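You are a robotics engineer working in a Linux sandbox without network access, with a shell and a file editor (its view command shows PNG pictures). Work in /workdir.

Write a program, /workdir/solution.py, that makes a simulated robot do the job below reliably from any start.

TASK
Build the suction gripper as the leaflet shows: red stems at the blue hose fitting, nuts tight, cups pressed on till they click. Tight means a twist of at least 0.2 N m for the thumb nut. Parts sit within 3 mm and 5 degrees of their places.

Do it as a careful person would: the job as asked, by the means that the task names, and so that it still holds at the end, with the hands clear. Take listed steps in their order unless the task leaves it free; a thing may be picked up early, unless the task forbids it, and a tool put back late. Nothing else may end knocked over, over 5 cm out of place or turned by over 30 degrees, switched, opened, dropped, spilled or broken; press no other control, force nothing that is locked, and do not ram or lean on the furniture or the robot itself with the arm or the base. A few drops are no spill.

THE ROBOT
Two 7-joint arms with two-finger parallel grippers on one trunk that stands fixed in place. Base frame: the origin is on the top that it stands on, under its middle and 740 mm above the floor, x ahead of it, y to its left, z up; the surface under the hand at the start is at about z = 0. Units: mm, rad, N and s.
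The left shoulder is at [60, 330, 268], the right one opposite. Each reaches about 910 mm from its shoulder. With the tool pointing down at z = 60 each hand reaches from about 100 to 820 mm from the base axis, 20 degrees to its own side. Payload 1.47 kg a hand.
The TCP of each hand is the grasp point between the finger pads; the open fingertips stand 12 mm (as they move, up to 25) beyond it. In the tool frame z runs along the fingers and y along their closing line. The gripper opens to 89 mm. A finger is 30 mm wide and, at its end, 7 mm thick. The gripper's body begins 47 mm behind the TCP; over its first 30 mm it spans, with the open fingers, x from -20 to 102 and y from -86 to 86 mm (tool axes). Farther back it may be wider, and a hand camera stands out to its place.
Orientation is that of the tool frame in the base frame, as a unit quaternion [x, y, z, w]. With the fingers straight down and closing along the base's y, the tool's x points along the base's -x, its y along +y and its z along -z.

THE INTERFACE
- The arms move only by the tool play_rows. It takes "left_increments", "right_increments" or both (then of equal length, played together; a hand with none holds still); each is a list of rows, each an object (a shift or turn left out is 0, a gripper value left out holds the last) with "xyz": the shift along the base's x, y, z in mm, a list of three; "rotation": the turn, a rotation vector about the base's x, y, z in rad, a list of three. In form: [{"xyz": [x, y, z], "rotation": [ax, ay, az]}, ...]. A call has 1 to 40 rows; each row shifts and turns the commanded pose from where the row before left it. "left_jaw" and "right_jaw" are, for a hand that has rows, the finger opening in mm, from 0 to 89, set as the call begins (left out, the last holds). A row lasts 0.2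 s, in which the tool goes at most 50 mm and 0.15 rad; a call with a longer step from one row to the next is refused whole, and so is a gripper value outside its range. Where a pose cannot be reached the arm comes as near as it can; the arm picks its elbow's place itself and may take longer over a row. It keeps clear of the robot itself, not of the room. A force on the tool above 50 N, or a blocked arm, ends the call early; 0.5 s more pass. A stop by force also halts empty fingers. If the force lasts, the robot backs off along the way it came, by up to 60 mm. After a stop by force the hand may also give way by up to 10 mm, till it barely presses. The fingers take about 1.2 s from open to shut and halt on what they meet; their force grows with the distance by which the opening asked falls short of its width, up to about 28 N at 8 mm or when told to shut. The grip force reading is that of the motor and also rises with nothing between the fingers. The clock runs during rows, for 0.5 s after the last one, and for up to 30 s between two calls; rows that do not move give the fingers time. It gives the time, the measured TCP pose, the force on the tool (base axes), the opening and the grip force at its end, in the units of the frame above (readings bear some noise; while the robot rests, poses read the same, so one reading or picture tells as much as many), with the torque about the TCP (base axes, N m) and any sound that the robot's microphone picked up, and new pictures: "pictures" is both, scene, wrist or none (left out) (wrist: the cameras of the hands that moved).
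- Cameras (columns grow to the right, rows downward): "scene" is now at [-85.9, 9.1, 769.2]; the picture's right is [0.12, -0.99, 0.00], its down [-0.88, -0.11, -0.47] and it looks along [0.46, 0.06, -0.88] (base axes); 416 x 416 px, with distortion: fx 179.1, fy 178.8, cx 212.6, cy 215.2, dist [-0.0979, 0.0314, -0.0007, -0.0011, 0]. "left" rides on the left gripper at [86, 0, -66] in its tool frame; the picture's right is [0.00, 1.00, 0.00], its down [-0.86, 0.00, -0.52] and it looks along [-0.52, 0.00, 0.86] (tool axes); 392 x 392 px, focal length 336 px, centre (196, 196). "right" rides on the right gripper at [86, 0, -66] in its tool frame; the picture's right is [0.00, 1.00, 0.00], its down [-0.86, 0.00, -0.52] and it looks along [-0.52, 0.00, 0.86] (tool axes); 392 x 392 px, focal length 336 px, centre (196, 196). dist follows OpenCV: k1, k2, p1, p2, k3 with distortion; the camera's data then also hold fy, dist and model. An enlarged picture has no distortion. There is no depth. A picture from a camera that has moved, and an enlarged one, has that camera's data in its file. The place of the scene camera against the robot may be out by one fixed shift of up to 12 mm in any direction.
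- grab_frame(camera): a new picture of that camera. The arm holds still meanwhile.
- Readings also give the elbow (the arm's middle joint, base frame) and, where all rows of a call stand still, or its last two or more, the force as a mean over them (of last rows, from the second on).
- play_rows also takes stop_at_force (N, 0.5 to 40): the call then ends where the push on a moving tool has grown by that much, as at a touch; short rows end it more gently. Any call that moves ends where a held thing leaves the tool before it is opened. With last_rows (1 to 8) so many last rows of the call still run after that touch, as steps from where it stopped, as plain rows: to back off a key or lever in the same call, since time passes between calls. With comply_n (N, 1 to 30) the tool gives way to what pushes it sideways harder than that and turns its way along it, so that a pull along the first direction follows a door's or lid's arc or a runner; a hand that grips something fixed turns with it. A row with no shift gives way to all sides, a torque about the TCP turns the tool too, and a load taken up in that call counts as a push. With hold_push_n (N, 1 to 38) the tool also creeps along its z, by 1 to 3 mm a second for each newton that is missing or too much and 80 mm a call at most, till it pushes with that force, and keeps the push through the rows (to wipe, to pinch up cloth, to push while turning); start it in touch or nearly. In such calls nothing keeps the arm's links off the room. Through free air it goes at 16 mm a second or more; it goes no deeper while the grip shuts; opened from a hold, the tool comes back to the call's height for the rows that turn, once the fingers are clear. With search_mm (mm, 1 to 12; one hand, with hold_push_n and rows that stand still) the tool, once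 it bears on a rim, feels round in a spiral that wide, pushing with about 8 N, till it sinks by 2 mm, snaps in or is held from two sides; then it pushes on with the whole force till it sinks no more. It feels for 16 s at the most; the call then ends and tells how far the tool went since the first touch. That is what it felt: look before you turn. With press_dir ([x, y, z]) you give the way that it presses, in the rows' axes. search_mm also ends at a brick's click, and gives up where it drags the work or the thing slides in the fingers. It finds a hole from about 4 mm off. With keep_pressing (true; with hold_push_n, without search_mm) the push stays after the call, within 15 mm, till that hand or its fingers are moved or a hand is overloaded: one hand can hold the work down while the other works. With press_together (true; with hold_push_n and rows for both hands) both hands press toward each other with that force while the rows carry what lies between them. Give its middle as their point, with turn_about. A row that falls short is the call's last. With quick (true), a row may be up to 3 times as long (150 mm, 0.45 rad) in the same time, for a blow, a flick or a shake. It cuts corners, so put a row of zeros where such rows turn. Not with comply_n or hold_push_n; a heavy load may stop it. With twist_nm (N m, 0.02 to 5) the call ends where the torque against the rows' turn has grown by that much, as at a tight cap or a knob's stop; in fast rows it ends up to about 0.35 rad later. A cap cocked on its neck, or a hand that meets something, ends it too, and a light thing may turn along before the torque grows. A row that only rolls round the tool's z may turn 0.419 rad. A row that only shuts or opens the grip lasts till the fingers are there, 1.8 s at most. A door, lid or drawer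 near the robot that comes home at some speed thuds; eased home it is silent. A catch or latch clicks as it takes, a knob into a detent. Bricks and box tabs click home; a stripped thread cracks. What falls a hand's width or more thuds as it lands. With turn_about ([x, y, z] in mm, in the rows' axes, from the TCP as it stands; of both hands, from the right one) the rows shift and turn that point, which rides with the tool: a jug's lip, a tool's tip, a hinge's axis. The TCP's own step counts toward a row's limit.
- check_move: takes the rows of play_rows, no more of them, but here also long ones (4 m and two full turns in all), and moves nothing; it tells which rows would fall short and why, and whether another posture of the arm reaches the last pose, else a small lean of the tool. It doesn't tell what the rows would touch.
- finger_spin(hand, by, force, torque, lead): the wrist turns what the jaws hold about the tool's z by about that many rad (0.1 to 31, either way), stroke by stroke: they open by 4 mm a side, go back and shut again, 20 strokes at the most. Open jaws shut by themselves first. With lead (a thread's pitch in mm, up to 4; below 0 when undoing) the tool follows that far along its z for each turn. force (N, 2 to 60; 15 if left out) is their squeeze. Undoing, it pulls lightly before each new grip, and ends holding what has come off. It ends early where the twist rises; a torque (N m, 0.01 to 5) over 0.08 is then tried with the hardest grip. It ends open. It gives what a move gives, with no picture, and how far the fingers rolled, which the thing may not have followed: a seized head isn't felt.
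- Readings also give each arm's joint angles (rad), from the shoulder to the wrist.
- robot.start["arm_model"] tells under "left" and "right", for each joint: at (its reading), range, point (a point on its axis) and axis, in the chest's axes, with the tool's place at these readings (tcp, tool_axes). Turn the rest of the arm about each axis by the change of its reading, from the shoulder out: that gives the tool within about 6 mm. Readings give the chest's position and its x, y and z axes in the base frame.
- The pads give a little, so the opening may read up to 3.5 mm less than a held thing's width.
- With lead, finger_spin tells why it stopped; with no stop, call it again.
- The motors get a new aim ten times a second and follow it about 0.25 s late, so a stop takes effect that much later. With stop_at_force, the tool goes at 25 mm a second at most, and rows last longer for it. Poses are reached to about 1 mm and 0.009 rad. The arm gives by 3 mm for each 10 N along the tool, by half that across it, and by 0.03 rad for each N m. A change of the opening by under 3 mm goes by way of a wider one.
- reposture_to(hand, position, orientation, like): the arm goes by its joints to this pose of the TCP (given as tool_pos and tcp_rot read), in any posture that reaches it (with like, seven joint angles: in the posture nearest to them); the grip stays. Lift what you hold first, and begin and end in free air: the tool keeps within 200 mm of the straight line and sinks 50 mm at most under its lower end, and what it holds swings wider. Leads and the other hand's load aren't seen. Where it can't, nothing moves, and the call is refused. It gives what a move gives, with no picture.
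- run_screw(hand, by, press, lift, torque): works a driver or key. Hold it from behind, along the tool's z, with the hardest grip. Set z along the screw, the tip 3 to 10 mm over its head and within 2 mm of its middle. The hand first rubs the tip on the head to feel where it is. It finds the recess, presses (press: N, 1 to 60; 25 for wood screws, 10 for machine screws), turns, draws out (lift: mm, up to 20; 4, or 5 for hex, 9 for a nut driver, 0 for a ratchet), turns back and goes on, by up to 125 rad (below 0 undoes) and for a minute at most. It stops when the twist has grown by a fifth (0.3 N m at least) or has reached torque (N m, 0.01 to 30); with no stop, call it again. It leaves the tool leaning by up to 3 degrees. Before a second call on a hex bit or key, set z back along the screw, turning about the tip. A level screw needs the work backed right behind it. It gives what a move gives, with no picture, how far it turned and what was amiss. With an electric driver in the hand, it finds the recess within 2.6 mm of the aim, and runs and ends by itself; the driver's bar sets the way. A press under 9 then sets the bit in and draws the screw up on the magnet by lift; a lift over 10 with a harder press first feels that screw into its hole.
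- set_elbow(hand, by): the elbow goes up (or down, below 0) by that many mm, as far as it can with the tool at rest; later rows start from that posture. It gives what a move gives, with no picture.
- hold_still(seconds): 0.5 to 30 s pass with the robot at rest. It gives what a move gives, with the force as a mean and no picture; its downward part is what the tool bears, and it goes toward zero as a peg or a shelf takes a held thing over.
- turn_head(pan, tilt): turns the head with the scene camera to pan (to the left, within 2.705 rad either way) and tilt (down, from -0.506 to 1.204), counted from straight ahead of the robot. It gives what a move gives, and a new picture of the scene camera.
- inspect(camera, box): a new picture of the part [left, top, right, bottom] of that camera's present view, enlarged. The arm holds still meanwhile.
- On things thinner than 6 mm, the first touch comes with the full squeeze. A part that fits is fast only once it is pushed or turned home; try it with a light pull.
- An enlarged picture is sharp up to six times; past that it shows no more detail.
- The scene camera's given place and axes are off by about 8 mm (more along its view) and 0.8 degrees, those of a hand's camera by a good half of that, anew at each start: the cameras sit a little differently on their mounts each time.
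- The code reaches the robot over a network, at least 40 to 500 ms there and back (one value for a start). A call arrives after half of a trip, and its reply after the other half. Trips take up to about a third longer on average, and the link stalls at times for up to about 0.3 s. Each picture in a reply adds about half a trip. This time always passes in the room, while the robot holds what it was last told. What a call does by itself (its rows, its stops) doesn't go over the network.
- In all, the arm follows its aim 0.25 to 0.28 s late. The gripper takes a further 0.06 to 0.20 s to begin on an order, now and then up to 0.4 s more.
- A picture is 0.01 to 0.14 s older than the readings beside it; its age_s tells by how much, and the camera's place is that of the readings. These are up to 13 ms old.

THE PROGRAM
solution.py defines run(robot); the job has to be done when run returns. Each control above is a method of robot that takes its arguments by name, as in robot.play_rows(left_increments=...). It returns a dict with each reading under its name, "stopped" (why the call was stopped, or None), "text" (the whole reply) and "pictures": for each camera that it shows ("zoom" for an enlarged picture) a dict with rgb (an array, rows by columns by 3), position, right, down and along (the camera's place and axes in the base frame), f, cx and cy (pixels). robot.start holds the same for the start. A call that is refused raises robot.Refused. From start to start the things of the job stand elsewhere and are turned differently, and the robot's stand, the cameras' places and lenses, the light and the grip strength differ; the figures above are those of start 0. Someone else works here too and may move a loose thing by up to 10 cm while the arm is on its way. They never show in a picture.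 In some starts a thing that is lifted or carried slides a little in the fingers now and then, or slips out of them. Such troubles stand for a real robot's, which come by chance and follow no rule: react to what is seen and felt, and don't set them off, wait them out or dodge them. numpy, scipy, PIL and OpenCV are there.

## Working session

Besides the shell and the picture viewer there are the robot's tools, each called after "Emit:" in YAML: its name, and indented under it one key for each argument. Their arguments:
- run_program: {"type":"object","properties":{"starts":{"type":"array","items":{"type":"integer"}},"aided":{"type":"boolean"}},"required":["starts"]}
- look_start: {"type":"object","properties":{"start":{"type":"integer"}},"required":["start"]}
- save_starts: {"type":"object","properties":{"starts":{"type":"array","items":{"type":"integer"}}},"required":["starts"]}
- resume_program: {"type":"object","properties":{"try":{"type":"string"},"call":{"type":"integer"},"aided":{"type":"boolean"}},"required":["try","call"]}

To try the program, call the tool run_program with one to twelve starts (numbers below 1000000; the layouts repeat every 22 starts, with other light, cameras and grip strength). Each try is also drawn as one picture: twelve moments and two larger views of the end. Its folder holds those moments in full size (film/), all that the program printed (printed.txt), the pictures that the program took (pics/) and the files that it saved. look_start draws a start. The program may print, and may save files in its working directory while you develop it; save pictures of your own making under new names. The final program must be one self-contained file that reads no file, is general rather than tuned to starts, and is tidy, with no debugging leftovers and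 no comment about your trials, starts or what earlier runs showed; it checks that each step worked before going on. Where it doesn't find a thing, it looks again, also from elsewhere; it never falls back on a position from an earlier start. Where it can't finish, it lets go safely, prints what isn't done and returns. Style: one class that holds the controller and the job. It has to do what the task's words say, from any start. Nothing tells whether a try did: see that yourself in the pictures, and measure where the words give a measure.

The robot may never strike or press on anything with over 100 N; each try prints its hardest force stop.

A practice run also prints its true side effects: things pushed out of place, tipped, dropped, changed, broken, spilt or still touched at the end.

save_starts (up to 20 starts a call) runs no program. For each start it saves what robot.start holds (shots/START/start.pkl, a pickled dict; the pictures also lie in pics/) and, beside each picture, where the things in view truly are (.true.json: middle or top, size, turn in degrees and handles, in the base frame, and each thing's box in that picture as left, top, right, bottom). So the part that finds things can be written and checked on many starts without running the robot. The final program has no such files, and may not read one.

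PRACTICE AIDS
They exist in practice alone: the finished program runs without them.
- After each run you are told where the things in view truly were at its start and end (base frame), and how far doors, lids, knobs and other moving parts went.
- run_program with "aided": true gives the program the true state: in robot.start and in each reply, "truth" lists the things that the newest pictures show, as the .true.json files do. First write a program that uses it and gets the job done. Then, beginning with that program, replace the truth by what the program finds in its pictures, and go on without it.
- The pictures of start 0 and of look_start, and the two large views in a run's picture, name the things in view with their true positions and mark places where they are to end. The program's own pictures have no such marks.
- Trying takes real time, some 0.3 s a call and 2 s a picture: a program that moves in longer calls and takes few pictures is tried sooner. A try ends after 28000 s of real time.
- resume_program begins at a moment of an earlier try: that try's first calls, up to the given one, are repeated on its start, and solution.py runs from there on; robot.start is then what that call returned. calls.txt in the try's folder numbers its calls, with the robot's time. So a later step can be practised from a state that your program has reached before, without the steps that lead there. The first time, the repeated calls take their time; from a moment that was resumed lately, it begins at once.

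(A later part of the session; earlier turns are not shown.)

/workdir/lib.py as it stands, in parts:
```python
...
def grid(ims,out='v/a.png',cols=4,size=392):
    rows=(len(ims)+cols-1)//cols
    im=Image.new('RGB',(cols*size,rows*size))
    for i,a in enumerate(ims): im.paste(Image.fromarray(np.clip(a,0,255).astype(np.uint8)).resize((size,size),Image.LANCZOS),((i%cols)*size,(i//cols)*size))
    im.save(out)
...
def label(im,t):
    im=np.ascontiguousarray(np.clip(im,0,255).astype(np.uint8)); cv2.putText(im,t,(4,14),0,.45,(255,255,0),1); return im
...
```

Emit:
run_program:
  starts: [5502,5525,5549,5573,5597,5622,5645,5669,5693,5718,5726,5742]

```text
start 5502: the program ran to its end; ended at 1491 s after 939 calls; force stops 0; side effects: none; picture: runs/038_start5502/film.png
truly, at the start (base frame, mm): dust filter middle [456.0, 413.0, 9.0], turned 113.0 degrees; long stem middle [449.0, -217.0, 34.0], turned -14.0 degrees; long stem middle [325.0, -87.0, 34.0], turned 121.0 degrees; dust filter middle [464.0, 287.0, 9.0], turned 178.0 degrees; short stem middle [422.0, -128.0, 25.0], turned -99.0 degrees; dust filter middle [414.0, 22.0, 9.0], turned 154.0 degrees; short stem middle [372.0, -331.0, 25.0], turned 40.0 degrees; clamp bar middle [394.0, 288.0, 5.0], turned -99.0 degrees; clamp bar middle [151.0, -166.0, 5.0], turned -72.0 degrees; thumb nut middle [259.0, -54.0, 9.0], turned 53.0 degrees; suction cup middle [314.0, 509.0, 13.0], turned 81.0 degrees; thumb nut middle [263.0, -153.0, 9.0], turned -100.0 degrees; suction cup middle [334.0, 300.0, 23.0], turned 69.0 degrees; thumb nut middle [256.0, -227.0, 9.0], turned -109.0 degrees; suction cup middle [415.0, 272.0, 13.0], turned 24.0 degrees; thumb nut middle [336.0, -207.0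, 9.0], turned -82.0 degrees
truly, at the end (base frame, mm): long stem middle [332.0, 126.0, 82.0], turned 32.0 degrees; long stem middle [271.0, 126.0, 82.0], turned 135.0 degrees; short stem middle [272.0, 54.0, 73.0], turned -70.0 degrees; short stem middle [332.0, 54.0, 73.0], turned 101.0 degrees; clamp bar middle [332.0, 89.0, 67.0], turned -90.0 degrees; clamp bar middle [271.0, 91.0, 67.0], turned -90.0 degrees; thumb nut middle [272.0, 184.0, 81.0], turned 38.0 degrees; suction cup middle [271.0, 126.0, 119.0], turned 5.0 degrees; thumb nut middle [332.0, 184.0, 81.0], turned -116.0 degrees; suction cup middle [332.0, 54.0, 101.0], turned 23.0 degrees; thumb nut middle [332.0, -4.0, 81.0], turned 159.0 degrees; suction cup middle [272.0, 54.0, 101.0], turned -6.0 degrees; thumb nut middle [272.0, -4.0, 81.0], turned -169.0 degrees; suction cup middle [332.0, 126.0, 119.0], turned 69.0 degrees; parts board middle [283.0, 320.0, 9.0], turned -99.0 degrees; torch middle [667.0, -350.0, 22.0], turned -104.0 degrees
All parts of the suction gripper are fitted.

start 5525: the program ran to its end; ended at 1798 s after 1153 calls; force stops 0; side effects: none; picture: runs/038_start5525/film.png
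truly, at the start (base frame, mm): dust filter middle [313.0, 339.0, 9.0], turned -128.0 degrees; long stem middle [95.0, -31.0, 34.0], turned -34.0 degrees; dust filter middle [705.0, 305.0, 9.0], turned 88.0 degrees; long stem middle [195.0, 18.0, 34.0], turned 33.0 degrees; dust filter middle [381.0, 454.0, 9.0], turned 126.0 degrees; short stem middle [141.0, -163.0, 25.0], turned -66.0 degrees; dust filter middle [391.0, 214.0, 9.0], turned 0.0 degrees; short stem middle [113.0, -119.0, 25.0], turned 0.0 degrees; clamp bar middle [488.0, 163.0, 5.0], turned -149.0 degrees; clamp bar middle [191.0, -216.0, 5.0], turned 29.0 degrees; thumb nut middle [168.0, 62.0, 9.0], turned -81.0 degrees; suction cup middle [559.0, 433.0, 13.0], turned -172.0 degrees; thumb nut middle [89.0, 184.0, 9.0], turned -173.0 degrees; suction cup middle [527.0, 191.0, 23.0], turned 174.0 degrees; thumb nut middle [159.0, -34.0, 9.0], turned 113.0 degrees; suction cup middle [513.0, 309.0, 23.0], turned 76.0 degrees
truly, at the end (base frame, mm): long stem middle [324.0, 137.0, 82.0], turned 11.0 degrees; long stem middle [281.0, 180.0, 82.0], turned 33.0 degrees; short stem middle [274.0, 86.0, 73.0], turned -51.0 degrees; short stem middle [230.0, 129.0, 73.0], turned 31.0 degrees; clamp bar middle [299.0, 112.0, 67.0], turned -135.0 degrees; clamp bar middle [256.0, 155.0, 67.0], turned 45.0 degrees; thumb nut middle [232.0, 45.0, 81.0], turned -134.0 degrees; suction cup middle [281.0, 180.0, 119.0], turned 144.0 degrees; thumb nut middle [365.0, 178.0, 81.0], turned 60.0 degrees; suction cup middle [274.0, 86.0, 101.0], turned 175.0 degrees; thumb nut middle [322.0, 221.0, 81.0], turned 44.0 degrees; suction cup middle [324.0, 137.0, 119.0], turned 46.0 degrees; thumb nut middle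 [190.0, 88.0, 81.0], turned 84.0 degrees; suction cup middle [230.0, 129.0, 101.0], turned -80.0 degrees; leaflet middle [542.0, -30.0, 133.0], turned -142.0 degrees; parts board middle [472.0, 341.0, 9.0], turned -135.0 degrees
All parts of the suction gripper are fitted.

start 5549: the program ran to its end; ended at 1874 s after 1141 calls; force stops 0; side effects: none; picture: runs/038_start5549/film.png
truly, at the start (base frame, mm): dust filter middle [419.0, 359.0, 9.0], turned 12.0 degrees; long stem middle [283.0, -68.0, 34.0], turned -116.0 degrees; long stem middle [172.0, -4.0, 34.0], turned 174.0 degrees; short stem middle [294.0, -146.0, 25.0], turned 148.0 degrees; short stem middle [153.0, -222.0, 25.0], turned 171.0 degrees; clamp bar middle [356.0, 415.0, 5.0], turned -92.0 degrees; clamp bar middle [337.0, -299.0, 5.0], turned 98.0 degrees; thumb nut middle [112.0, 26.0, 9.0], turned 169.0 degrees; thumb nut middle [281.0, 4.0, 9.0], turned 105.0 degrees; suction cup middle [334.0, 472.0, 13.0], turned -114.0 degrees; thumb nut middle [65.0, -137.0, 9.0], turned 111.0 degrees; suction cup middle [407.0, 398.0, 13.0], turned 179.0 degrees; thumb nut middle [197.0, -298.0, 9.0], turned -116.0 degrees; suction cup middle [388.0, 276.0, 13.0], turned -30.0 degrees; leaflet middle [548.0, 103.0, 133.0], turned -88.0 degrees; parts board middle [236.0, 412.0, 9.0], turned -91.0 degrees
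truly, at the end (base frame, mm): long stem middle [282.0, 176.0, 82.0], turned -101.0 degrees; long stem middle [223.0, 175.0, 82.0], turned 173.0 degrees; short stem middle [222.0, 103.0, 73.0], turned 178.0 degrees; short stem middle [282.0, 104.0, 73.0], turned 170.0 degrees; clamp bar middle [222.0, 140.0, 67.0], turned -90.0 degrees; clamp bar middle [282.0, 141.0, 67.0], turned -90.0 degrees; thumb nut middle [282.0, 234.0, 81.0], turned -130.0 degrees; suction cup middle [223.0, 175.0, 119.0], turned -118.0 degrees; thumb nut middle [222.0, 234.0, 81.0], turned 133.0 degrees; suction cup middle [282.0, 104.0, 101.0], turned 172.0 degrees; thumb nut middle [222.0, 46.0, 81.0], turned 19.0 degrees; suction cup middle [282.0, 176.0, 119.0], turned 134.0 degrees; thumb nut middle [282.0, 46.0, 81.0], turned -140.0 degrees; suction cup middle [222.0, 103.0, 101.0], turned -103.0 degrees; parts board middle [236.0, 412.0, 9.0], turned -91.0 degrees; torch middle [617.0, -300.0, 22.0], turned -104.0 degrees
All parts of the suction gripper are fitted.

start 5573: the program ran to its end; ended at 1607 s after 994 calls; force stops 0; side effects: none; picture: runs/038_start5573/film.png
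truly, at the start (base frame, mm): long stem middle [244.0, -82.0, 34.0], turned -5.0 degrees; long stem middle [397.0, 17.0, 34.0], turned -172.0 degrees; short stem middle [322.0, -55.0, 25.0], turned -165.0 degrees; dust filter middle [530.0, 401.0, 9.0], turned 97.0 degrees; short stem middle [386.0, -163.0, 25.0], turned 172.0 degrees; clamp bar middle [407.0, 360.0, 5.0], turned -90.0 degrees; clamp bar middle [448.0, 46.0, 5.0], turned -91.0 degrees; thumb nut middle [114.0, 74.0, 9.0], turned -113.0 degrees; suction cup middle [397.0, 506.0, 13.0], turned -176.0 degrees; thumb nut middle [255.0, -135.0, 9.0], turned 147.0 degrees; suction cup middle [406.0, 366.0, 23.0], turned -107.0 degrees; thumb nut middle [179.0, -157.0, 9.0], turned 33.0 degrees; suction cup middle [341.0, 377.0, 23.0], turned 91.0 degrees; thumb nut middle [159.0, -220.0, 9.0], turned -117.0 degrees; suction cup middle [465.0, 294.0, 13.0], turned -124.0 degrees; leaflet middle [619.0, 84.0, 133.0], turned -94.0 degrees
truly, at the end (base frame, mm): long stem middle [332.0, 126.0, 82.0], turned -6.0 degrees; long stem middle [271.0, 126.0, 82.0], turned -156.0 degrees; short stem middle [271.0, 54.0, 73.0], turned -150.0 degrees; short stem middle [332.0, 54.0, 73.0], turned -158.0 degrees; clamp bar middle [333.0, 90.0, 67.0], turned -90.0 degrees; clamp bar middle [271.0, 89.0, 67.0], turned -90.0 degrees; thumb nut middle [272.0, 184.0, 81.0], turned -98.0 degrees; suction cup middle [332.0, 126.0, 119.0], turned 124.0 degrees; thumb nut middle [332.0, 184.0, 81.0], turned -177.0 degrees; suction cup middle [271.0, 126.0, 119.0], turned 179.0 degrees; thumb nut middle [272.0, -4.0, 81.0], turned -98.0 degrees; suction cup middle [271.0, 54.0, 101.0], turned 2.0 degrees; thumb nut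 middle [332.0, -4.0, 81.0], turned -144.0 degrees; suction cup middle [332.0, 54.0, 101.0], turned -169.0 degrees; parts board middle [297.0, 416.0, 9.0], turned -94.0 degrees; torch middle [667.0, -350.0, 22.0], turned -104.0 degrees
All parts of the suction gripper are fitted.

start 5597: the program ran to its end; ended at 1549 s after 1057 calls; force stops 0; side effects: none; picture: runs/038_start5597/film.png
truly, at the start (base frame, mm): short stem middle [342.0, -464.0, 25.0], turned 115.0 degrees; dust filter middle [482.0, 159.0, 9.0], turned 125.0 degrees; short stem middle [412.0, -565.0, 25.0], turned -144.0 degrees; clamp bar middle [351.0, 68.0, 5.0], turned -63.0 degrees; clamp bar middle [415.0, -312.0, 5.0], turned 88.0 degrees; suction cup middle [161.0, 114.0, 23.0], turned 160.0 degrees; thumb nut middle [359.0, -391.0, 9.0], turned 101.0 degrees; suction cup middle [295.0, 50.0, 13.0], turned 142.0 degrees; thumb nut middle [261.0, -549.0, 9.0], turned 138.0 degrees; suction cup middle [376.0, 75.0, 14.0], turned 98.0 degrees; thumb nut middle [323.0, -587.0, 9.0], turned 172.0 degrees; suction cup middle [455.0, -57.0, 13.0], turned 63.0 degrees; steel parts dish middle [637.0, 240.0, 21.0], turned -90.0 degrees; leaflet middle [578.0, -328.0, 133.0], turned -84.0 degrees
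truly, at the end (base frame, mm): long stem middle [332.0, -175.0, 82.0], turned 24.0 degrees; long stem middle [272.0, -174.0, 82.0], turned -44.0 degrees; short stem middle [272.0, -246.0, 73.0], turned 160.0 degrees; clamp bar middle [332.0, -211.0, 67.0], turned -90.0 degrees; clamp bar middle [273.0, -209.0, 67.0], turned 90.0 degrees; thumb nut middle [332.0, -116.0, 81.0], turned 130.0 degrees; suction cup middle [332.0, -175.0, 119.0], turned 116.0 degrees; thumb nut middle [272.0, -116.0, 81.0], turned 146.0 degrees; suction cup middle [272.0, -174.0, 119.0], turned 25.0 degrees; thumb nut middle [272.0, -304.0, 81.0], turned 126.0 degrees; suction cup middle [272.0, -246.0, 101.0], turned 26.0 degrees; thumb nut middle [332.0, -304.0, 81.0], turned 22.0 degrees; suction cup middle [332.0, -246.0, 101.0], turned 48.0 degrees; steel parts dish middle [637.0, 240.0, 21.0], turned -90.0 degrees; parts board middle [186.0, 15.0, 9.0], turned -75.0 degrees
All parts of the suction gripper are fitted.

start 5622: the program ran to its end; ended at 1532 s after 989 calls; force stops 0; side effects: none; picture: runs/038_start5622/film.png
truly, at the start (base frame, mm): dust filter middle [306.0, 244.0, 9.0], turned -74.0 degrees; long stem middle [307.0, -230.0, 34.0], turned 106.0 degrees; dust filter middle [538.0, 345.0, 9.0], turned 141.0 degrees; long stem middle [445.0, -5.0, 34.0], turned -167.0 degrees; short stem middle [316.0, -177.0, 25.0], turned -142.0 degrees; dust filter middle [352.0, -59.0, 9.0], turned 69.0 degrees; short stem middle [410.0, -182.0, 25.0], turned -154.0 degrees; clamp bar middle [426.0, 160.0, 5.0], turned 80.0 degrees; clamp bar middle [363.0, -387.0, 5.0], turned 1.0 degrees; thumb nut middle [176.0, 2.0, 9.0], turned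 -77.0 degrees; thumb nut middle [279.0, -82.0, 9.0], turned -71.0 degrees; suction cup middle [378.0, 413.0, 13.0], turned -9.0 degrees; thumb nut middle [187.0, -218.0, 9.0], turned -77.0 degrees; suction cup middle [429.0, 347.0, 13.0], turned -20.0 degrees; thumb nut middle [364.0, -276.0, 9.0], turned 124.0 degrees; suction cup middle [374.0, 231.0, 13.0], turned -95.0 degrees
truly, at the end (base frame, mm): long stem middle [332.0, 126.0, 82.0], turned 136.0 degrees; long stem middle [272.0, 126.0, 82.0], turned -136.0 degrees; short stem middle [272.0, 54.0, 73.0], turned -112.0 degrees; short stem middle [332.0, 54.0, 73.0], turned -124.0 degrees; clamp bar middle [272.0, 89.0, 67.0], turned -90.0 degrees; clamp bar middle [332.0, 91.0, 67.0], turned 90.0 degrees; thumb nut middle [272.0, 184.0, 81.0], turned -150.0 degrees; suction cup middle [272.0, 126.0, 119.0], turned 122.0 degrees; thumb nut middle [332.0, 184.0, 81.0], turned -164.0 degrees; suction cup middle [332.0, 126.0, 119.0], turned -54.0 degrees; thumb nut middle [332.0, -4.0, 81.0], turned 163.0 degrees; suction cup middle [272.0, 54.0, 101.0], turned -80.0 degrees; thumb nut middle [272.0, -4.0, 81.0], turned 154.0 degrees; suction cup middle [332.0, 54.0, 101.0], turned -126.0 degrees; parts board middle [228.0, 399.0, 9.0], turned -99.0 degrees; torch middle [667.0, -350.0, 22.0], turned -104.0 degrees
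All parts of the suction gripper are fitted.

start 5645: the program ran to its end; ended at 1695 s after 1068 calls; force stops 0; side effects: none; picture: runs/038_start5645/film.png
truly, at the start (base frame, mm): long stem middle [426.0, -220.0, 34.0], turned 26.0 degrees; long stem middle [327.0, -177.0, 34.0], turned -120.0 degrees; dust filter middle [240.0, 390.0, 9.0], turned 45.0 degrees; short stem middle [349.0, -279.0, 25.0], turned -124.0 degrees; short stem middle [397.0, -395.0, 25.0], turned 24.0 degrees; clamp bar middle [493.0, 397.0, 5.0], turned 87.0 degrees; clamp bar middle [428.0, -50.0, 5.0], turned -92.0 degrees; thumb nut middle [219.0, -257.0, 9.0], turned 29.0 degrees; suction cup middle [315.0, 433.0, 13.0], turned -147.0 degrees; thumb nut middle [346.0, -331.0, 9.0], turned 151.0 degrees; suction cup middle [289.0, 278.0, 23.0], turned -1.0 degrees; thumb nut middle [154.0, -242.0, 9.0], turned -15.0 degrees; suction cup middle [417.0, 248.0, 13.0], turned -55.0 degrees; thumb nut middle [193.0, -321.0, 9.0], turned -115.0 degrees; suction cup middle [388.0, 180.0, 13.0], turned -26.0 degrees; leaflet middle [597.0, -107.0, 133.0], turned -88.0 degrees
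truly, at the end (base frame, mm): long stem middle [332.0, 25.0, 82.0], turned 71.0 degrees; long stem middle [272.0, 26.0, 82.0], turned -90.0 degrees; short stem middle [272.0, -47.0, 73.0], turned -79.0 degrees; short stem middle [332.0, -47.0, 73.0], turned 85.0 degrees; clamp bar middle [332.0, -11.0, 67.0], turned 90.0 degrees; clamp bar middle [272.0, -11.0, 67.0], turned -90.0 degrees; thumb nut middle [332.0, 84.0, 81.0], turned 45.0 degrees; suction cup middle [272.0, 26.0, 119.0], turned 138.0 degrees; thumb nut middle [272.0, -104.0, 81.0], turned -144.0 degrees; suction cup middle [272.0, -47.0, 101.0], turned -61.0 degrees; thumb nut middle [272.0, 84.0, 81.0], turned -92.0 degrees; suction cup middle [332.0, 25.0, 119.0], turned -85.0 degrees; thumb nut middle [332.0, -104.0, 81.0], turned 80.0 degrees; suction cup middle [332.0, -47.0, 101.0], turned -55.0 degrees; parts board middle [278.0, 232.0, 9.0], turned -96.0 degrees; leaflet middle [597.0, -107.0, 133.0], turned -88.0 degrees
All parts of the suction gripper are fitted.

start 5669: the program ran to its end; ended at 1715 s after 1159 calls; force stops 0; side effects: none; picture: runs/038_start5669/film.png
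truly, at the start (base frame, mm): long stem middle [364.0, -77.0, 34.0], turned -105.0 degrees; dust filter middle [430.0, 338.0, 9.0], turned -35.0 degrees; long stem middle [444.0, 93.0, 34.0], turned -95.0 degrees; dust filter middle [494.0, 490.0, 9.0], turned 155.0 degrees; short stem middle [254.0, -81.0, 25.0], turned 34.0 degrees; dust filter middle [402.0, 442.0, 9.0], turned 67.0 degrees; short stem middle [333.0, -148.0, 25.0], turned 156.0 degrees; clamp bar middle [337.0, 491.0, 5.0], turned -88.0 degrees; clamp bar middle [428.0, -93.0, 5.0], turned -97.0 degrees; thumb nut middle [304.0, 65.0, 9.0], turned 178.0 degrees; suction cup middle [283.0, 539.0, 13.0], turned 176.0 degrees; thumb nut middle [109.0, -103.0, 9.0], turned -113.0 degrees; thumb nut middle [181.0, -174.0, 9.0], turned -64.0 degrees; suction cup middle [343.0, 400.0, 23.0], turned -30.0 degrees; leaflet middle [607.0, 139.0, 133.0], turned -90.0 degrees; parts board middle [189.0, 518.0, 9.0], turned -113.0 degrees
truly, at the end (base frame, mm): long stem middle [333.0, 226.0, 82.0], turned -75.0 degrees; long stem middle [272.0, 226.0, 82.0], turned -81.0 degrees; short stem middle [272.0, 154.0, 73.0], turned 49.0 degrees; short stem middle [332.0, 154.0, 73.0], turned -174.0 degrees; clamp bar middle [333.0, 190.0, 67.0], turned -90.0 degrees; clamp bar middle [272.0, 191.0, 67.0], turned 90.0 degrees; thumb nut middle [332.0, 96.0, 81.0], turned 59.0 degrees; suction cup middle [332.0, 154.0, 101.0], turned 101.0 degrees; thumb nut middle [272.0, 284.0, 81.0], turned 15.0 degrees; suction cup middle [333.0, 226.0, 119.0], turned -40.0 degrees; thumb nut middle [332.0, 284.0, 81.0], turned -159.0 degrees; suction cup middle [272.0, 154.0, 101.0], turned -139.0 degrees; thumb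 nut middle [272.0, 96.0, 81.0], turned 177.0 degrees; suction cup middle [272.0, 226.0, 119.0], turned -31.0 degrees; parts board middle [189.0, 518.0, 9.0], turned -113.0 degrees; torch middle [667.0, -250.0, 22.0], turned -104.0 degrees
All parts of the suction gripper are fitted.

start 5693: the program ran to its end; ended at 1914 s after 1112 calls; force stops 0; side effects: none; picture: runs/038_start5693/film.png
truly, at the start (base frame, mm): dust filter middle [351.0, -63.0, 9.0], turned 94.0 degrees; long stem middle [348.0, -448.0, 34.0], turned 106.0 degrees; long stem middle [307.0, -241.0, 34.0], turned -5.0 degrees; short stem middle [363.0, -390.0, 25.0], turned 85.0 degrees; short stem middle [251.0, -509.0, 25.0], turned 144.0 degrees; clamp bar middle [386.0, 315.0, 5.0], turned 69.0 degrees; clamp bar middle [412.0, -241.0, 5.0], turned 85.0 degrees; thumb nut middle [257.0, -269.0, 9.0], turned 95.0 degrees; suction cup middle [269.0, 362.0, 13.0], turned -86.0 degrees; thumb nut middle [222.0, -337.0, 9.0], turned 169.0 degrees; suction cup middle [330.0, 296.0, 13.0], turned -10.0 degrees; thumb nut middle [189.0, -399.0, 9.0], turned 4.0 degrees; suction cup middle [330.0, 162.0, 16.0], turned 77.0 degrees; thumb nut middle [267.0, -432.0, 9.0], turned -17.0 degrees; suction cup middle [371.0, 113.0, 13.0], turned 44.0 degrees; leaflet middle [562.0, -82.0, 133.0], turned -92.0 degrees
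truly, at the end (base frame, mm): long stem middle [282.0, -25.0, 82.0], turned -179.0 degrees; long stem middle [222.0, -24.0, 82.0], turned -5.0 degrees; short stem middle [221.0, -96.0, 73.0], turned 145.0 degrees; short stem middle [282.0, -97.0, 73.0], turned -126.0 degrees; clamp bar middle [281.0, -61.0, 67.0], turned 90.0 degrees; clamp bar middle [222.0, -60.0, 67.0], turned -90.0 degrees; thumb nut middle [222.0, -154.0, 81.0], turned 18.0 degrees; suction cup middle [282.0, -25.0, 119.0], turned -146.0 degrees; thumb nut middle [282.0, 34.0, 81.0], turned -152.0 degrees; suction cup middle [221.0, -96.0, 101.0], turned -40.0 degrees; thumb nut middle [282.0, -154.0, 81.0], turned -5.0 degrees; suction cup middle [222.0, -24.0, 119.0], turned -52.0 degrees; thumb nut middle [222.0, 34.0, 81.0], turned 16.0 degrees; suction cup middle [282.0, -97.0, 101.0], turned 10.0 degrees; parts board middle [250.0, 211.0, 9.0], turned -89.0 degrees; steel parts dish middle [587.0, 390.0, 21.0], turned -90.0 degrees
All parts of the suction gripper are fitted.

start 5718: the program ran to its end; ended at 1597 s after 1074 calls; force stops 0; side effects: none; picture: runs/038_start5718/film.png
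truly, at the start (base frame, mm): dust filter middle [414.0, -12.0, 9.0], turned 99.0 degrees; long stem middle [429.0, -374.0, 34.0], turned -118.0 degrees; long stem middle [390.0, -199.0, 34.0], turned -109.0 degrees; dust filter middle [499.0, 67.0, 9.0], turned 12.0 degrees; short stem middle [382.0, -319.0, 25.0], turned 151.0 degrees; short stem middle [331.0, -493.0, 25.0], turned -149.0 degrees; clamp bar middle [418.0, 194.0, 5.0], turned -86.0 degrees; clamp bar middle [135.0, -122.0, 5.0], turned 114.0 degrees; thumb nut middle [233.0, -249.0, 9.0], turned 52.0 degrees; suction cup middle [353.0, 283.0, 13.0], turned -64.0 degrees; thumb nut middle [260.0, -313.0, 9.0], turned 167.0 degrees; suction cup middle [427.0, 211.0, 23.0], turned 28.0 degrees; thumb nut middle [182.0, -385.0, 9.0], turned 162.0 degrees; suction cup middle [347.0, 100.0, 23.0], turned -62.0 degrees; thumb nut middle [365.0, -400.0, 9.0], turned -55.0 degrees; suction cup middle [451.0, 49.0, 13.0], turned -56.0 degrees
truly, at the end (base frame, mm): long stem middle [331.0, -74.0, 82.0], turned -78.0 degrees; long stem middle [273.0, -74.0, 82.0], turned -79.0 degrees; short stem middle [272.0, -146.0, 73.0], turned -164.0 degrees; short stem middle [332.0, -146.0, 73.0], turned -89.0 degrees; clamp bar middle [332.0, -111.0, 67.0], turned -90.0 degrees; clamp bar middle [272.0, -111.0, 67.0], turned 90.0 degrees; thumb nut middle [332.0, -204.0, 81.0], turned -69.0 degrees; suction cup middle [273.0, -74.0, 119.0], turned -112.0 degrees; thumb nut middle [272.0, -16.0, 81.0], turned -178.0 degrees; suction cup middle [272.0, -146.0, 101.0], turned -32.0 degrees; thumb nut middle [272.0, -204.0, 81.0], turned 2.0 degrees; suction cup middle [331.0, -74.0, 119.0], turned -78.0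 degrees; thumb nut middle [332.0, -16.0, 81.0], turned -100.0 degrees; suction cup middle [332.0, -146.0, 101.0], turned -86.0 degrees; parts board middle [295.0, 158.0, 9.0], turned -97.0 degrees; steel parts dish middle [637.0, 340.0, 21.0], turned -90.0 degrees
Trying again: a red stem slipped out.
Trying again: a cup slipped out.
All parts of the suction gripper are fitted.

start 5726: the program ran to its end; ended at 1410 s after 935 calls; force stops 0; side effects: none; picture: runs/038_start5726/film.png
truly, at the start (base frame, mm): dust filter middle [448.0, 108.0, 9.0], turned 20.0 degrees; long stem middle [352.0, -171.0, 34.0], turned -96.0 degrees; long stem middle [240.0, -173.0, 34.0], turned 16.0 degrees; dust filter middle [377.0, -7.0, 9.0], turned 109.0 degrees; short stem middle [402.0, -198.0, 25.0], turned 36.0 degrees; dust filter middle [411.0, 141.0, 9.0], turned -108.0 degrees; short stem middle [364.0, -448.0, 25.0], turned 80.0 degrees; clamp bar middle [364.0, 350.0, 5.0], turned -87.0 degrees; clamp bar middle [323.0, -92.0, 5.0], turned -4.0 degrees; thumb nut middle [134.0, -155.0, 9.0], turned -1.0 degrees; suction cup middle [322.0, 427.0, 16.0], turned -113.0 degrees; thumb nut middle [244.0, -233.0, 9.0], turned -8.0 degrees; suction cup middle [432.0, 376.0, 13.0], turned 141.0 degrees; thumb nut middle [211.0, -283.0, 9.0], turned -4.0 degrees; suction cup middle [436.0, 298.0, 13.0], turned -46.0 degrees; thumb nut middle [262.0, -356.0, 9.0], turned 109.0 degrees
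truly, at the end (base frame, mm): long stem middle [282.0, 75.0, 82.0], turned -67.0 degrees; long stem middle [221.0, 76.0, 82.0], turned 31.0 degrees; short stem middle [222.0, 4.0, 73.0], turned 82.0 degrees; short stem middle [282.0, 3.0, 73.0], turned 155.0 degrees; clamp bar middle [283.0, 39.0, 67.0], turned 90.0 degrees; clamp bar middle [222.0, 41.0, 67.0], turned 90.0 degrees; thumb nut middle [282.0, 134.0, 81.0], turned -134.0 degrees; suction cup middle [221.0, 76.0, 119.0], turned -123.0 degrees; thumb nut middle [222.0, 134.0, 81.0], turned 8.0 degrees; suction cup middle [282.0, 75.0, 119.0], turned 80.0 degrees; thumb nut middle [282.0, -54.0, 81.0], turned -113.0 degrees; suction cup middle [222.0, 4.0, 101.0], turned -106.0 degrees; thumb nut middle [222.0, -54.0, 81.0], turned 160.0 degrees; suction cup middle [282.0, 3.0, 101.0], turned -112.0 degrees; parts board middle [242.0, 325.0, 9.0], turned -90.0 degrees; steel parts dish middle [587.0, 490.0, 21.0], turned -90.0 degrees
All parts of the suction gripper are fitted.

start 5742: the program ran to its end; ended at 1618 s after 1080 calls; force stops 0; side effects: none; picture: runs/038_start5742/film.png
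truly, at the start (base frame, mm): dust filter middle [379.0, 403.0, 9.0], turned 131.0 degrees; long stem middle [293.0, -268.0, 34.0], turned -106.0 degrees; long stem middle [338.0, -53.0, 34.0], turned 18.0 degrees; short stem middle [453.0, -208.0, 25.0], turned -21.0 degrees; short stem middle [476.0, -324.0, 25.0], turned 97.0 degrees; clamp bar middle [435.0, 354.0, 5.0], turned -100.0 degrees; clamp bar middle [407.0, -180.0, 5.0], turned -90.0 degrees; thumb nut middle [270.0, -47.0, 9.0], turned -45.0 degrees; suction cup middle [293.0, 499.0, 13.0], turned 140.0 degrees; thumb nut middle [291.0, -165.0, 9.0], turned -174.0 degrees; suction cup middle [317.0, 437.0, 23.0], turned 101.0 degrees; thumb nut middle [203.0, -161.0, 9.0], turned -67.0 degrees; suction cup middle [456.0, 315.0, 13.0], turned -63.0 degrees; thumb nut middle [215.0, -360.0, 9.0], turned -101.0 degrees; suction cup middle [398.0, 303.0, 13.0], turned -29.0 degrees; leaflet middle [602.0, 30.0, 133.0], turned -84.0 degrees
truly, at the end (base frame, mm): long stem middle [333.0, 126.0, 82.0], turned -77.0 degrees; long stem middle [272.0, 126.0, 82.0], turned 49.0 degrees; short stem middle [272.0, 54.0, 73.0], turned 21.0 degrees; short stem middle [332.0, 53.0, 73.0], turned 156.0 degrees; clamp bar middle [333.0, 90.0, 67.0], turned -90.0 degrees; clamp bar middle [272.0, 89.0, 67.0], turned 90.0 degrees; thumb nut middle [272.0, 184.0, 81.0], turned -17.0 degrees; suction cup middle [272.0, 126.0, 119.0], turned 65.0 degrees; thumb nut middle [332.0, 184.0, 81.0], turned 160.0 degrees; suction cup middle [333.0, 126.0, 119.0], turned 44.0 degrees; thumb nut middle [272.0, -4.0, 81.0], turned -160.0 degrees; suction cup middle [272.0, 54.0, 101.0], turned -92.0 degrees; thumb nut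 middle [332.0, -4.0, 81.0], turned -57.0 degrees; suction cup middle [332.0, 53.0, 101.0], turned -59.0 degrees; parts board middle [292.0, 375.0, 9.0], turned -90.0 degrees; torch middle [667.0, -350.0, 22.0], turned -104.0 degrees
All parts of the suction gripper are fitted.
```

```bash
cd /workdir; for d in runs/038*; do cmp -s $d/solution.py solution.py && echo -n "same " || echo -n "DIFF "; done; echo; cp solution.py final_v2.py; ls runs/038_start5718 runs/038_start5718/film; for d in runs/038*; do echo "$d: $(tr '\n' '|' < $d/printed.txt)"; done; sed -n '600,606p' runs/038_start5718/calls.txt; awk 'length>120' solution.py | wc -l; grep -n "open(\|import\|truth\|print(" solution.py; grep -n "#" solution.py | cut -c1-150
```

```text
same same same same same same same same same same same same 
runs/038_start5718:
calls.txt
film
film.png
pics
printed.txt
solution.py

runs/038_start5718/film:
00_0s.png
01_49s.png
02_98s.png
03_157s.png
04_246s.png
05_389s.png
06_537s.png
07_706s.png
08_879s.png
09_1085s.png
10_1339s.png
11_1597s.png
runs/038_start5502: All parts of the suction gripper are fitted.|
runs/038_start5525: All parts of the suction gripper are fitted.|
runs/038_start5549: All parts of the suction gripper are fitted.|
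runs/038_start5573: All parts of the suction gripper are fitted.|
runs/038_start5597: All parts of the suction gripper are fitted.|
runs/038_start5622: All parts of the suction gripper are fitted.|
runs/038_start5645: All parts of the suction gripper are fitted.|
runs/038_start5669: All parts of the suction gripper are fitted.|
runs/038_start5693: All parts of the suction gripper are fitted.|
runs/038_start5718: Trying again: a red stem slipped out.|Trying again: a cup slipped out.|All parts of the suction gripper are fitted.|
runs/038_start5726: All parts of the suction gripper are fitted.|
runs/038_start5742: All parts of the suction gripper are fitted.|
600 858.2 s play_rows
601 859.0 s play_rows
602 862.7 s play_rows
603 866.5 s play_rows
604 867.3 s play_rows
605 871.1 s play_rows
606 874.7 s play_rows
0
5:import heapq
6:from collections import Counter
7:from contextlib import suppress
8:from functools import lru_cache
9:from itertools import chain, islice, product
10:from types import SimpleNamespace as Record
12:import cv2
13:import numpy as np
14:from scipy import ndimage
15:from scipy.optimize import least_squares
16:from scipy.spatial import cKDTree
17:from scipy.spatial.distance import cdist
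18:from scipy.spatial.transform import Rotation
2038:                print(f"Trying again: {trouble}.")
2064:                print(f"Stopped: {trouble}.")
2066:        print("Not fitted: " + ", ".join(missing) + "." if missing else "All parts of the suction gripper are fitted.")
2068:            print(f"Not shown to be tight: {self.slack_nuts} of the nuts.")
22:# ---------------------------------------------------------------------------- the robot
31:PAST_THE_LOAD = (0.28, -0.22, 0.934)  # a line of sight, in the camera's axes, that a held part leaves free
33:# ---------------------------------------------------------------------------- the kit
34:# The manifold's x runs towards the hose fitting. Heights on the manifold count from the top of its plate.
39:REVIEW_AFTER = (3, 7, 8, 9, 13, 17)  # the seats that end a step of the leaflet, and the first bar's
81:# ---------------------------------------------------------------------------- geometry
169:# ---------------------------------------------------------------------------- seeing the manifold
306:# ---------------------------------------------------------------------------- the parts' shapes
307:# A part is a record of its kind, the place of its middle and its axes (z runs from its foot to its top).
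478:# ---------------------------------------------------------------------------- seeing the parts
814:# ---------------------------------------------------------------------------- room for the hand
815:# A tool pose is (x, y, z, yaw, pitch), see tool_axes. Obstacles are clouds of points.
962:# ---------------------------------------------------------------------------- ways to hold a part
1098:    # ------------------------------------------------------------------------ readings and rows
1200:    # ------------------------------------------------------------------------ getting about
1331:    # ------------------------------------------------------------------------ cameras
1378:    # ------------------------------------------------------------------------ finding the work
1452:    # ------------------------------------------------------------------------ keeping track of the loose parts
1608:    # ------------------------------------------------------------------------ taking and setting down
1836:    # ------------------------------------------------------------------------ putting the parts in
1987:    # ------------------------------------------------------------------------ checking the work
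2011:    # ------------------------------------------------------------------------ the job
```

View /workdir/runs/038_start5718/film.png

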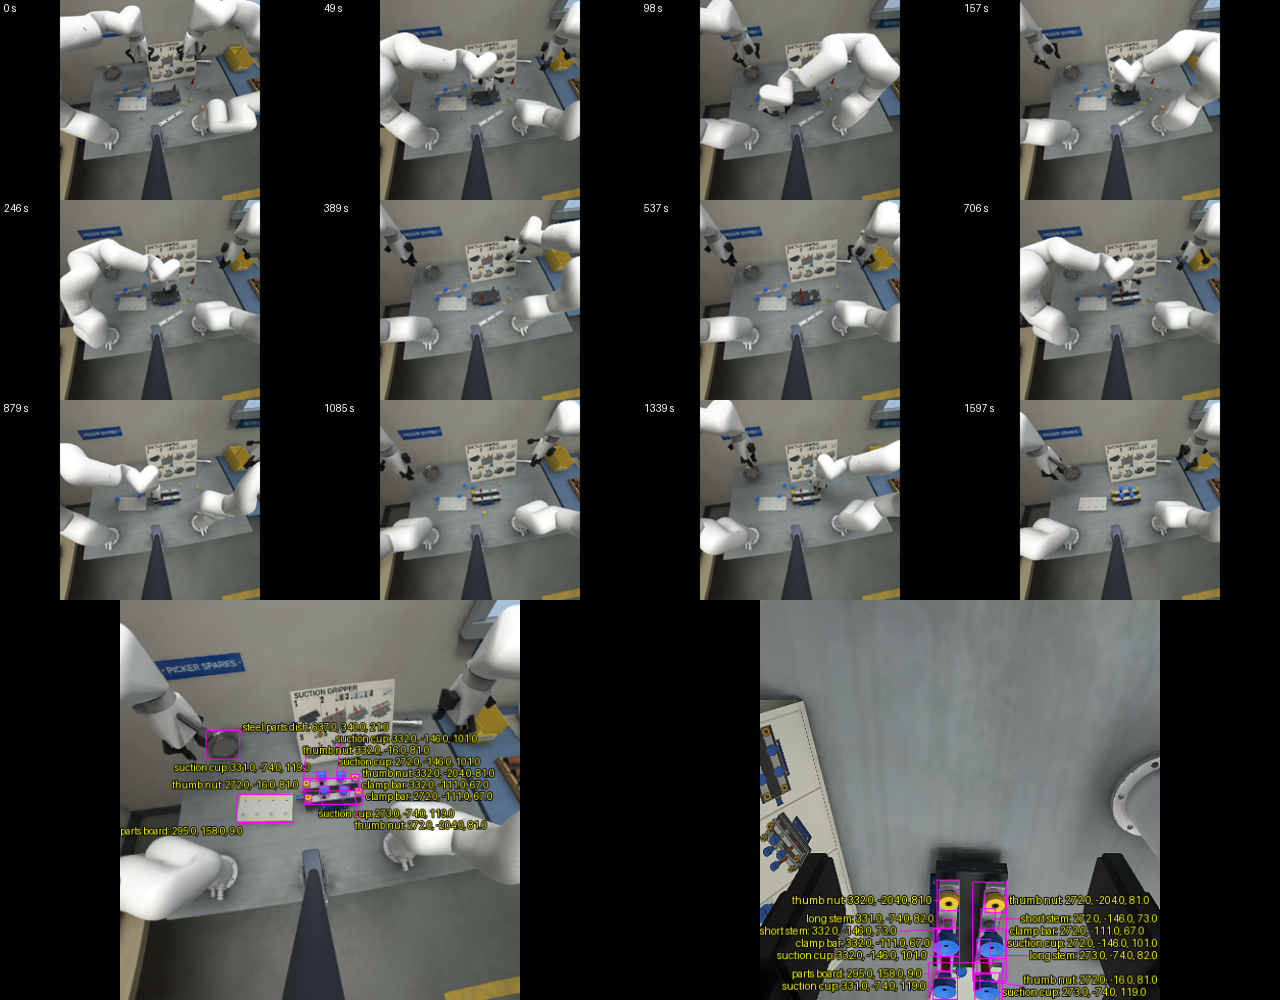

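```bash
cd /workdir; cat > t_end.py <<'E'
exec(open('lib.py').read())
import os
A,B=[],[]
for d in sorted(glob.glob('runs/038*')):
    P={int(os.path.basename(f).split('_')[0]):f for f in glob.glob(d+'/pics/*.png')}
    R=[n for n in sorted(P) if n>60 and not P[n].endswith(('zoom.png','scene.png')) and all(P.get(n+k,'').endswith('zoom.png') for k in (1,2,3,4))]
    print(d,len(P),R)
    for L,n in((A,R[0]),(B,R[-1])):
        L.append(label(np.array(Image.open(P[n]).convert('RGB')),'%s call %d'%(d[-4:],n)))
grid(A,'v/a.png',cols=4); grid(B,'v/b.png',cols=4)
E
python t_end.py
```

```text
runs/038_start5502 180 [240, 378, 859, 993]
runs/038_start5525 232 [315, 500, 1082, 1210]
runs/038_start5549 218 [370, 540, 1072, 1199]
runs/038_start5573 188 [319, 463, 924, 1049]
runs/038_start5597 202 [265, 438, 898, 1111]
runs/038_start5622 194 [320, 471, 884, 1043]
runs/038_start5645 198 [311, 442, 975, 1126]
runs/038_start5669 190 [297, 434, 1029, 1215]
runs/038_start5693 203 [326, 478, 1000, 1169]
runs/038_start5718 214 [236, 295, 426, 940, 1068, 1128]
runs/038_start5726 181 [240, 382, 832, 986]
runs/038_start5742 197 [300, 457, 993, 1134]
```

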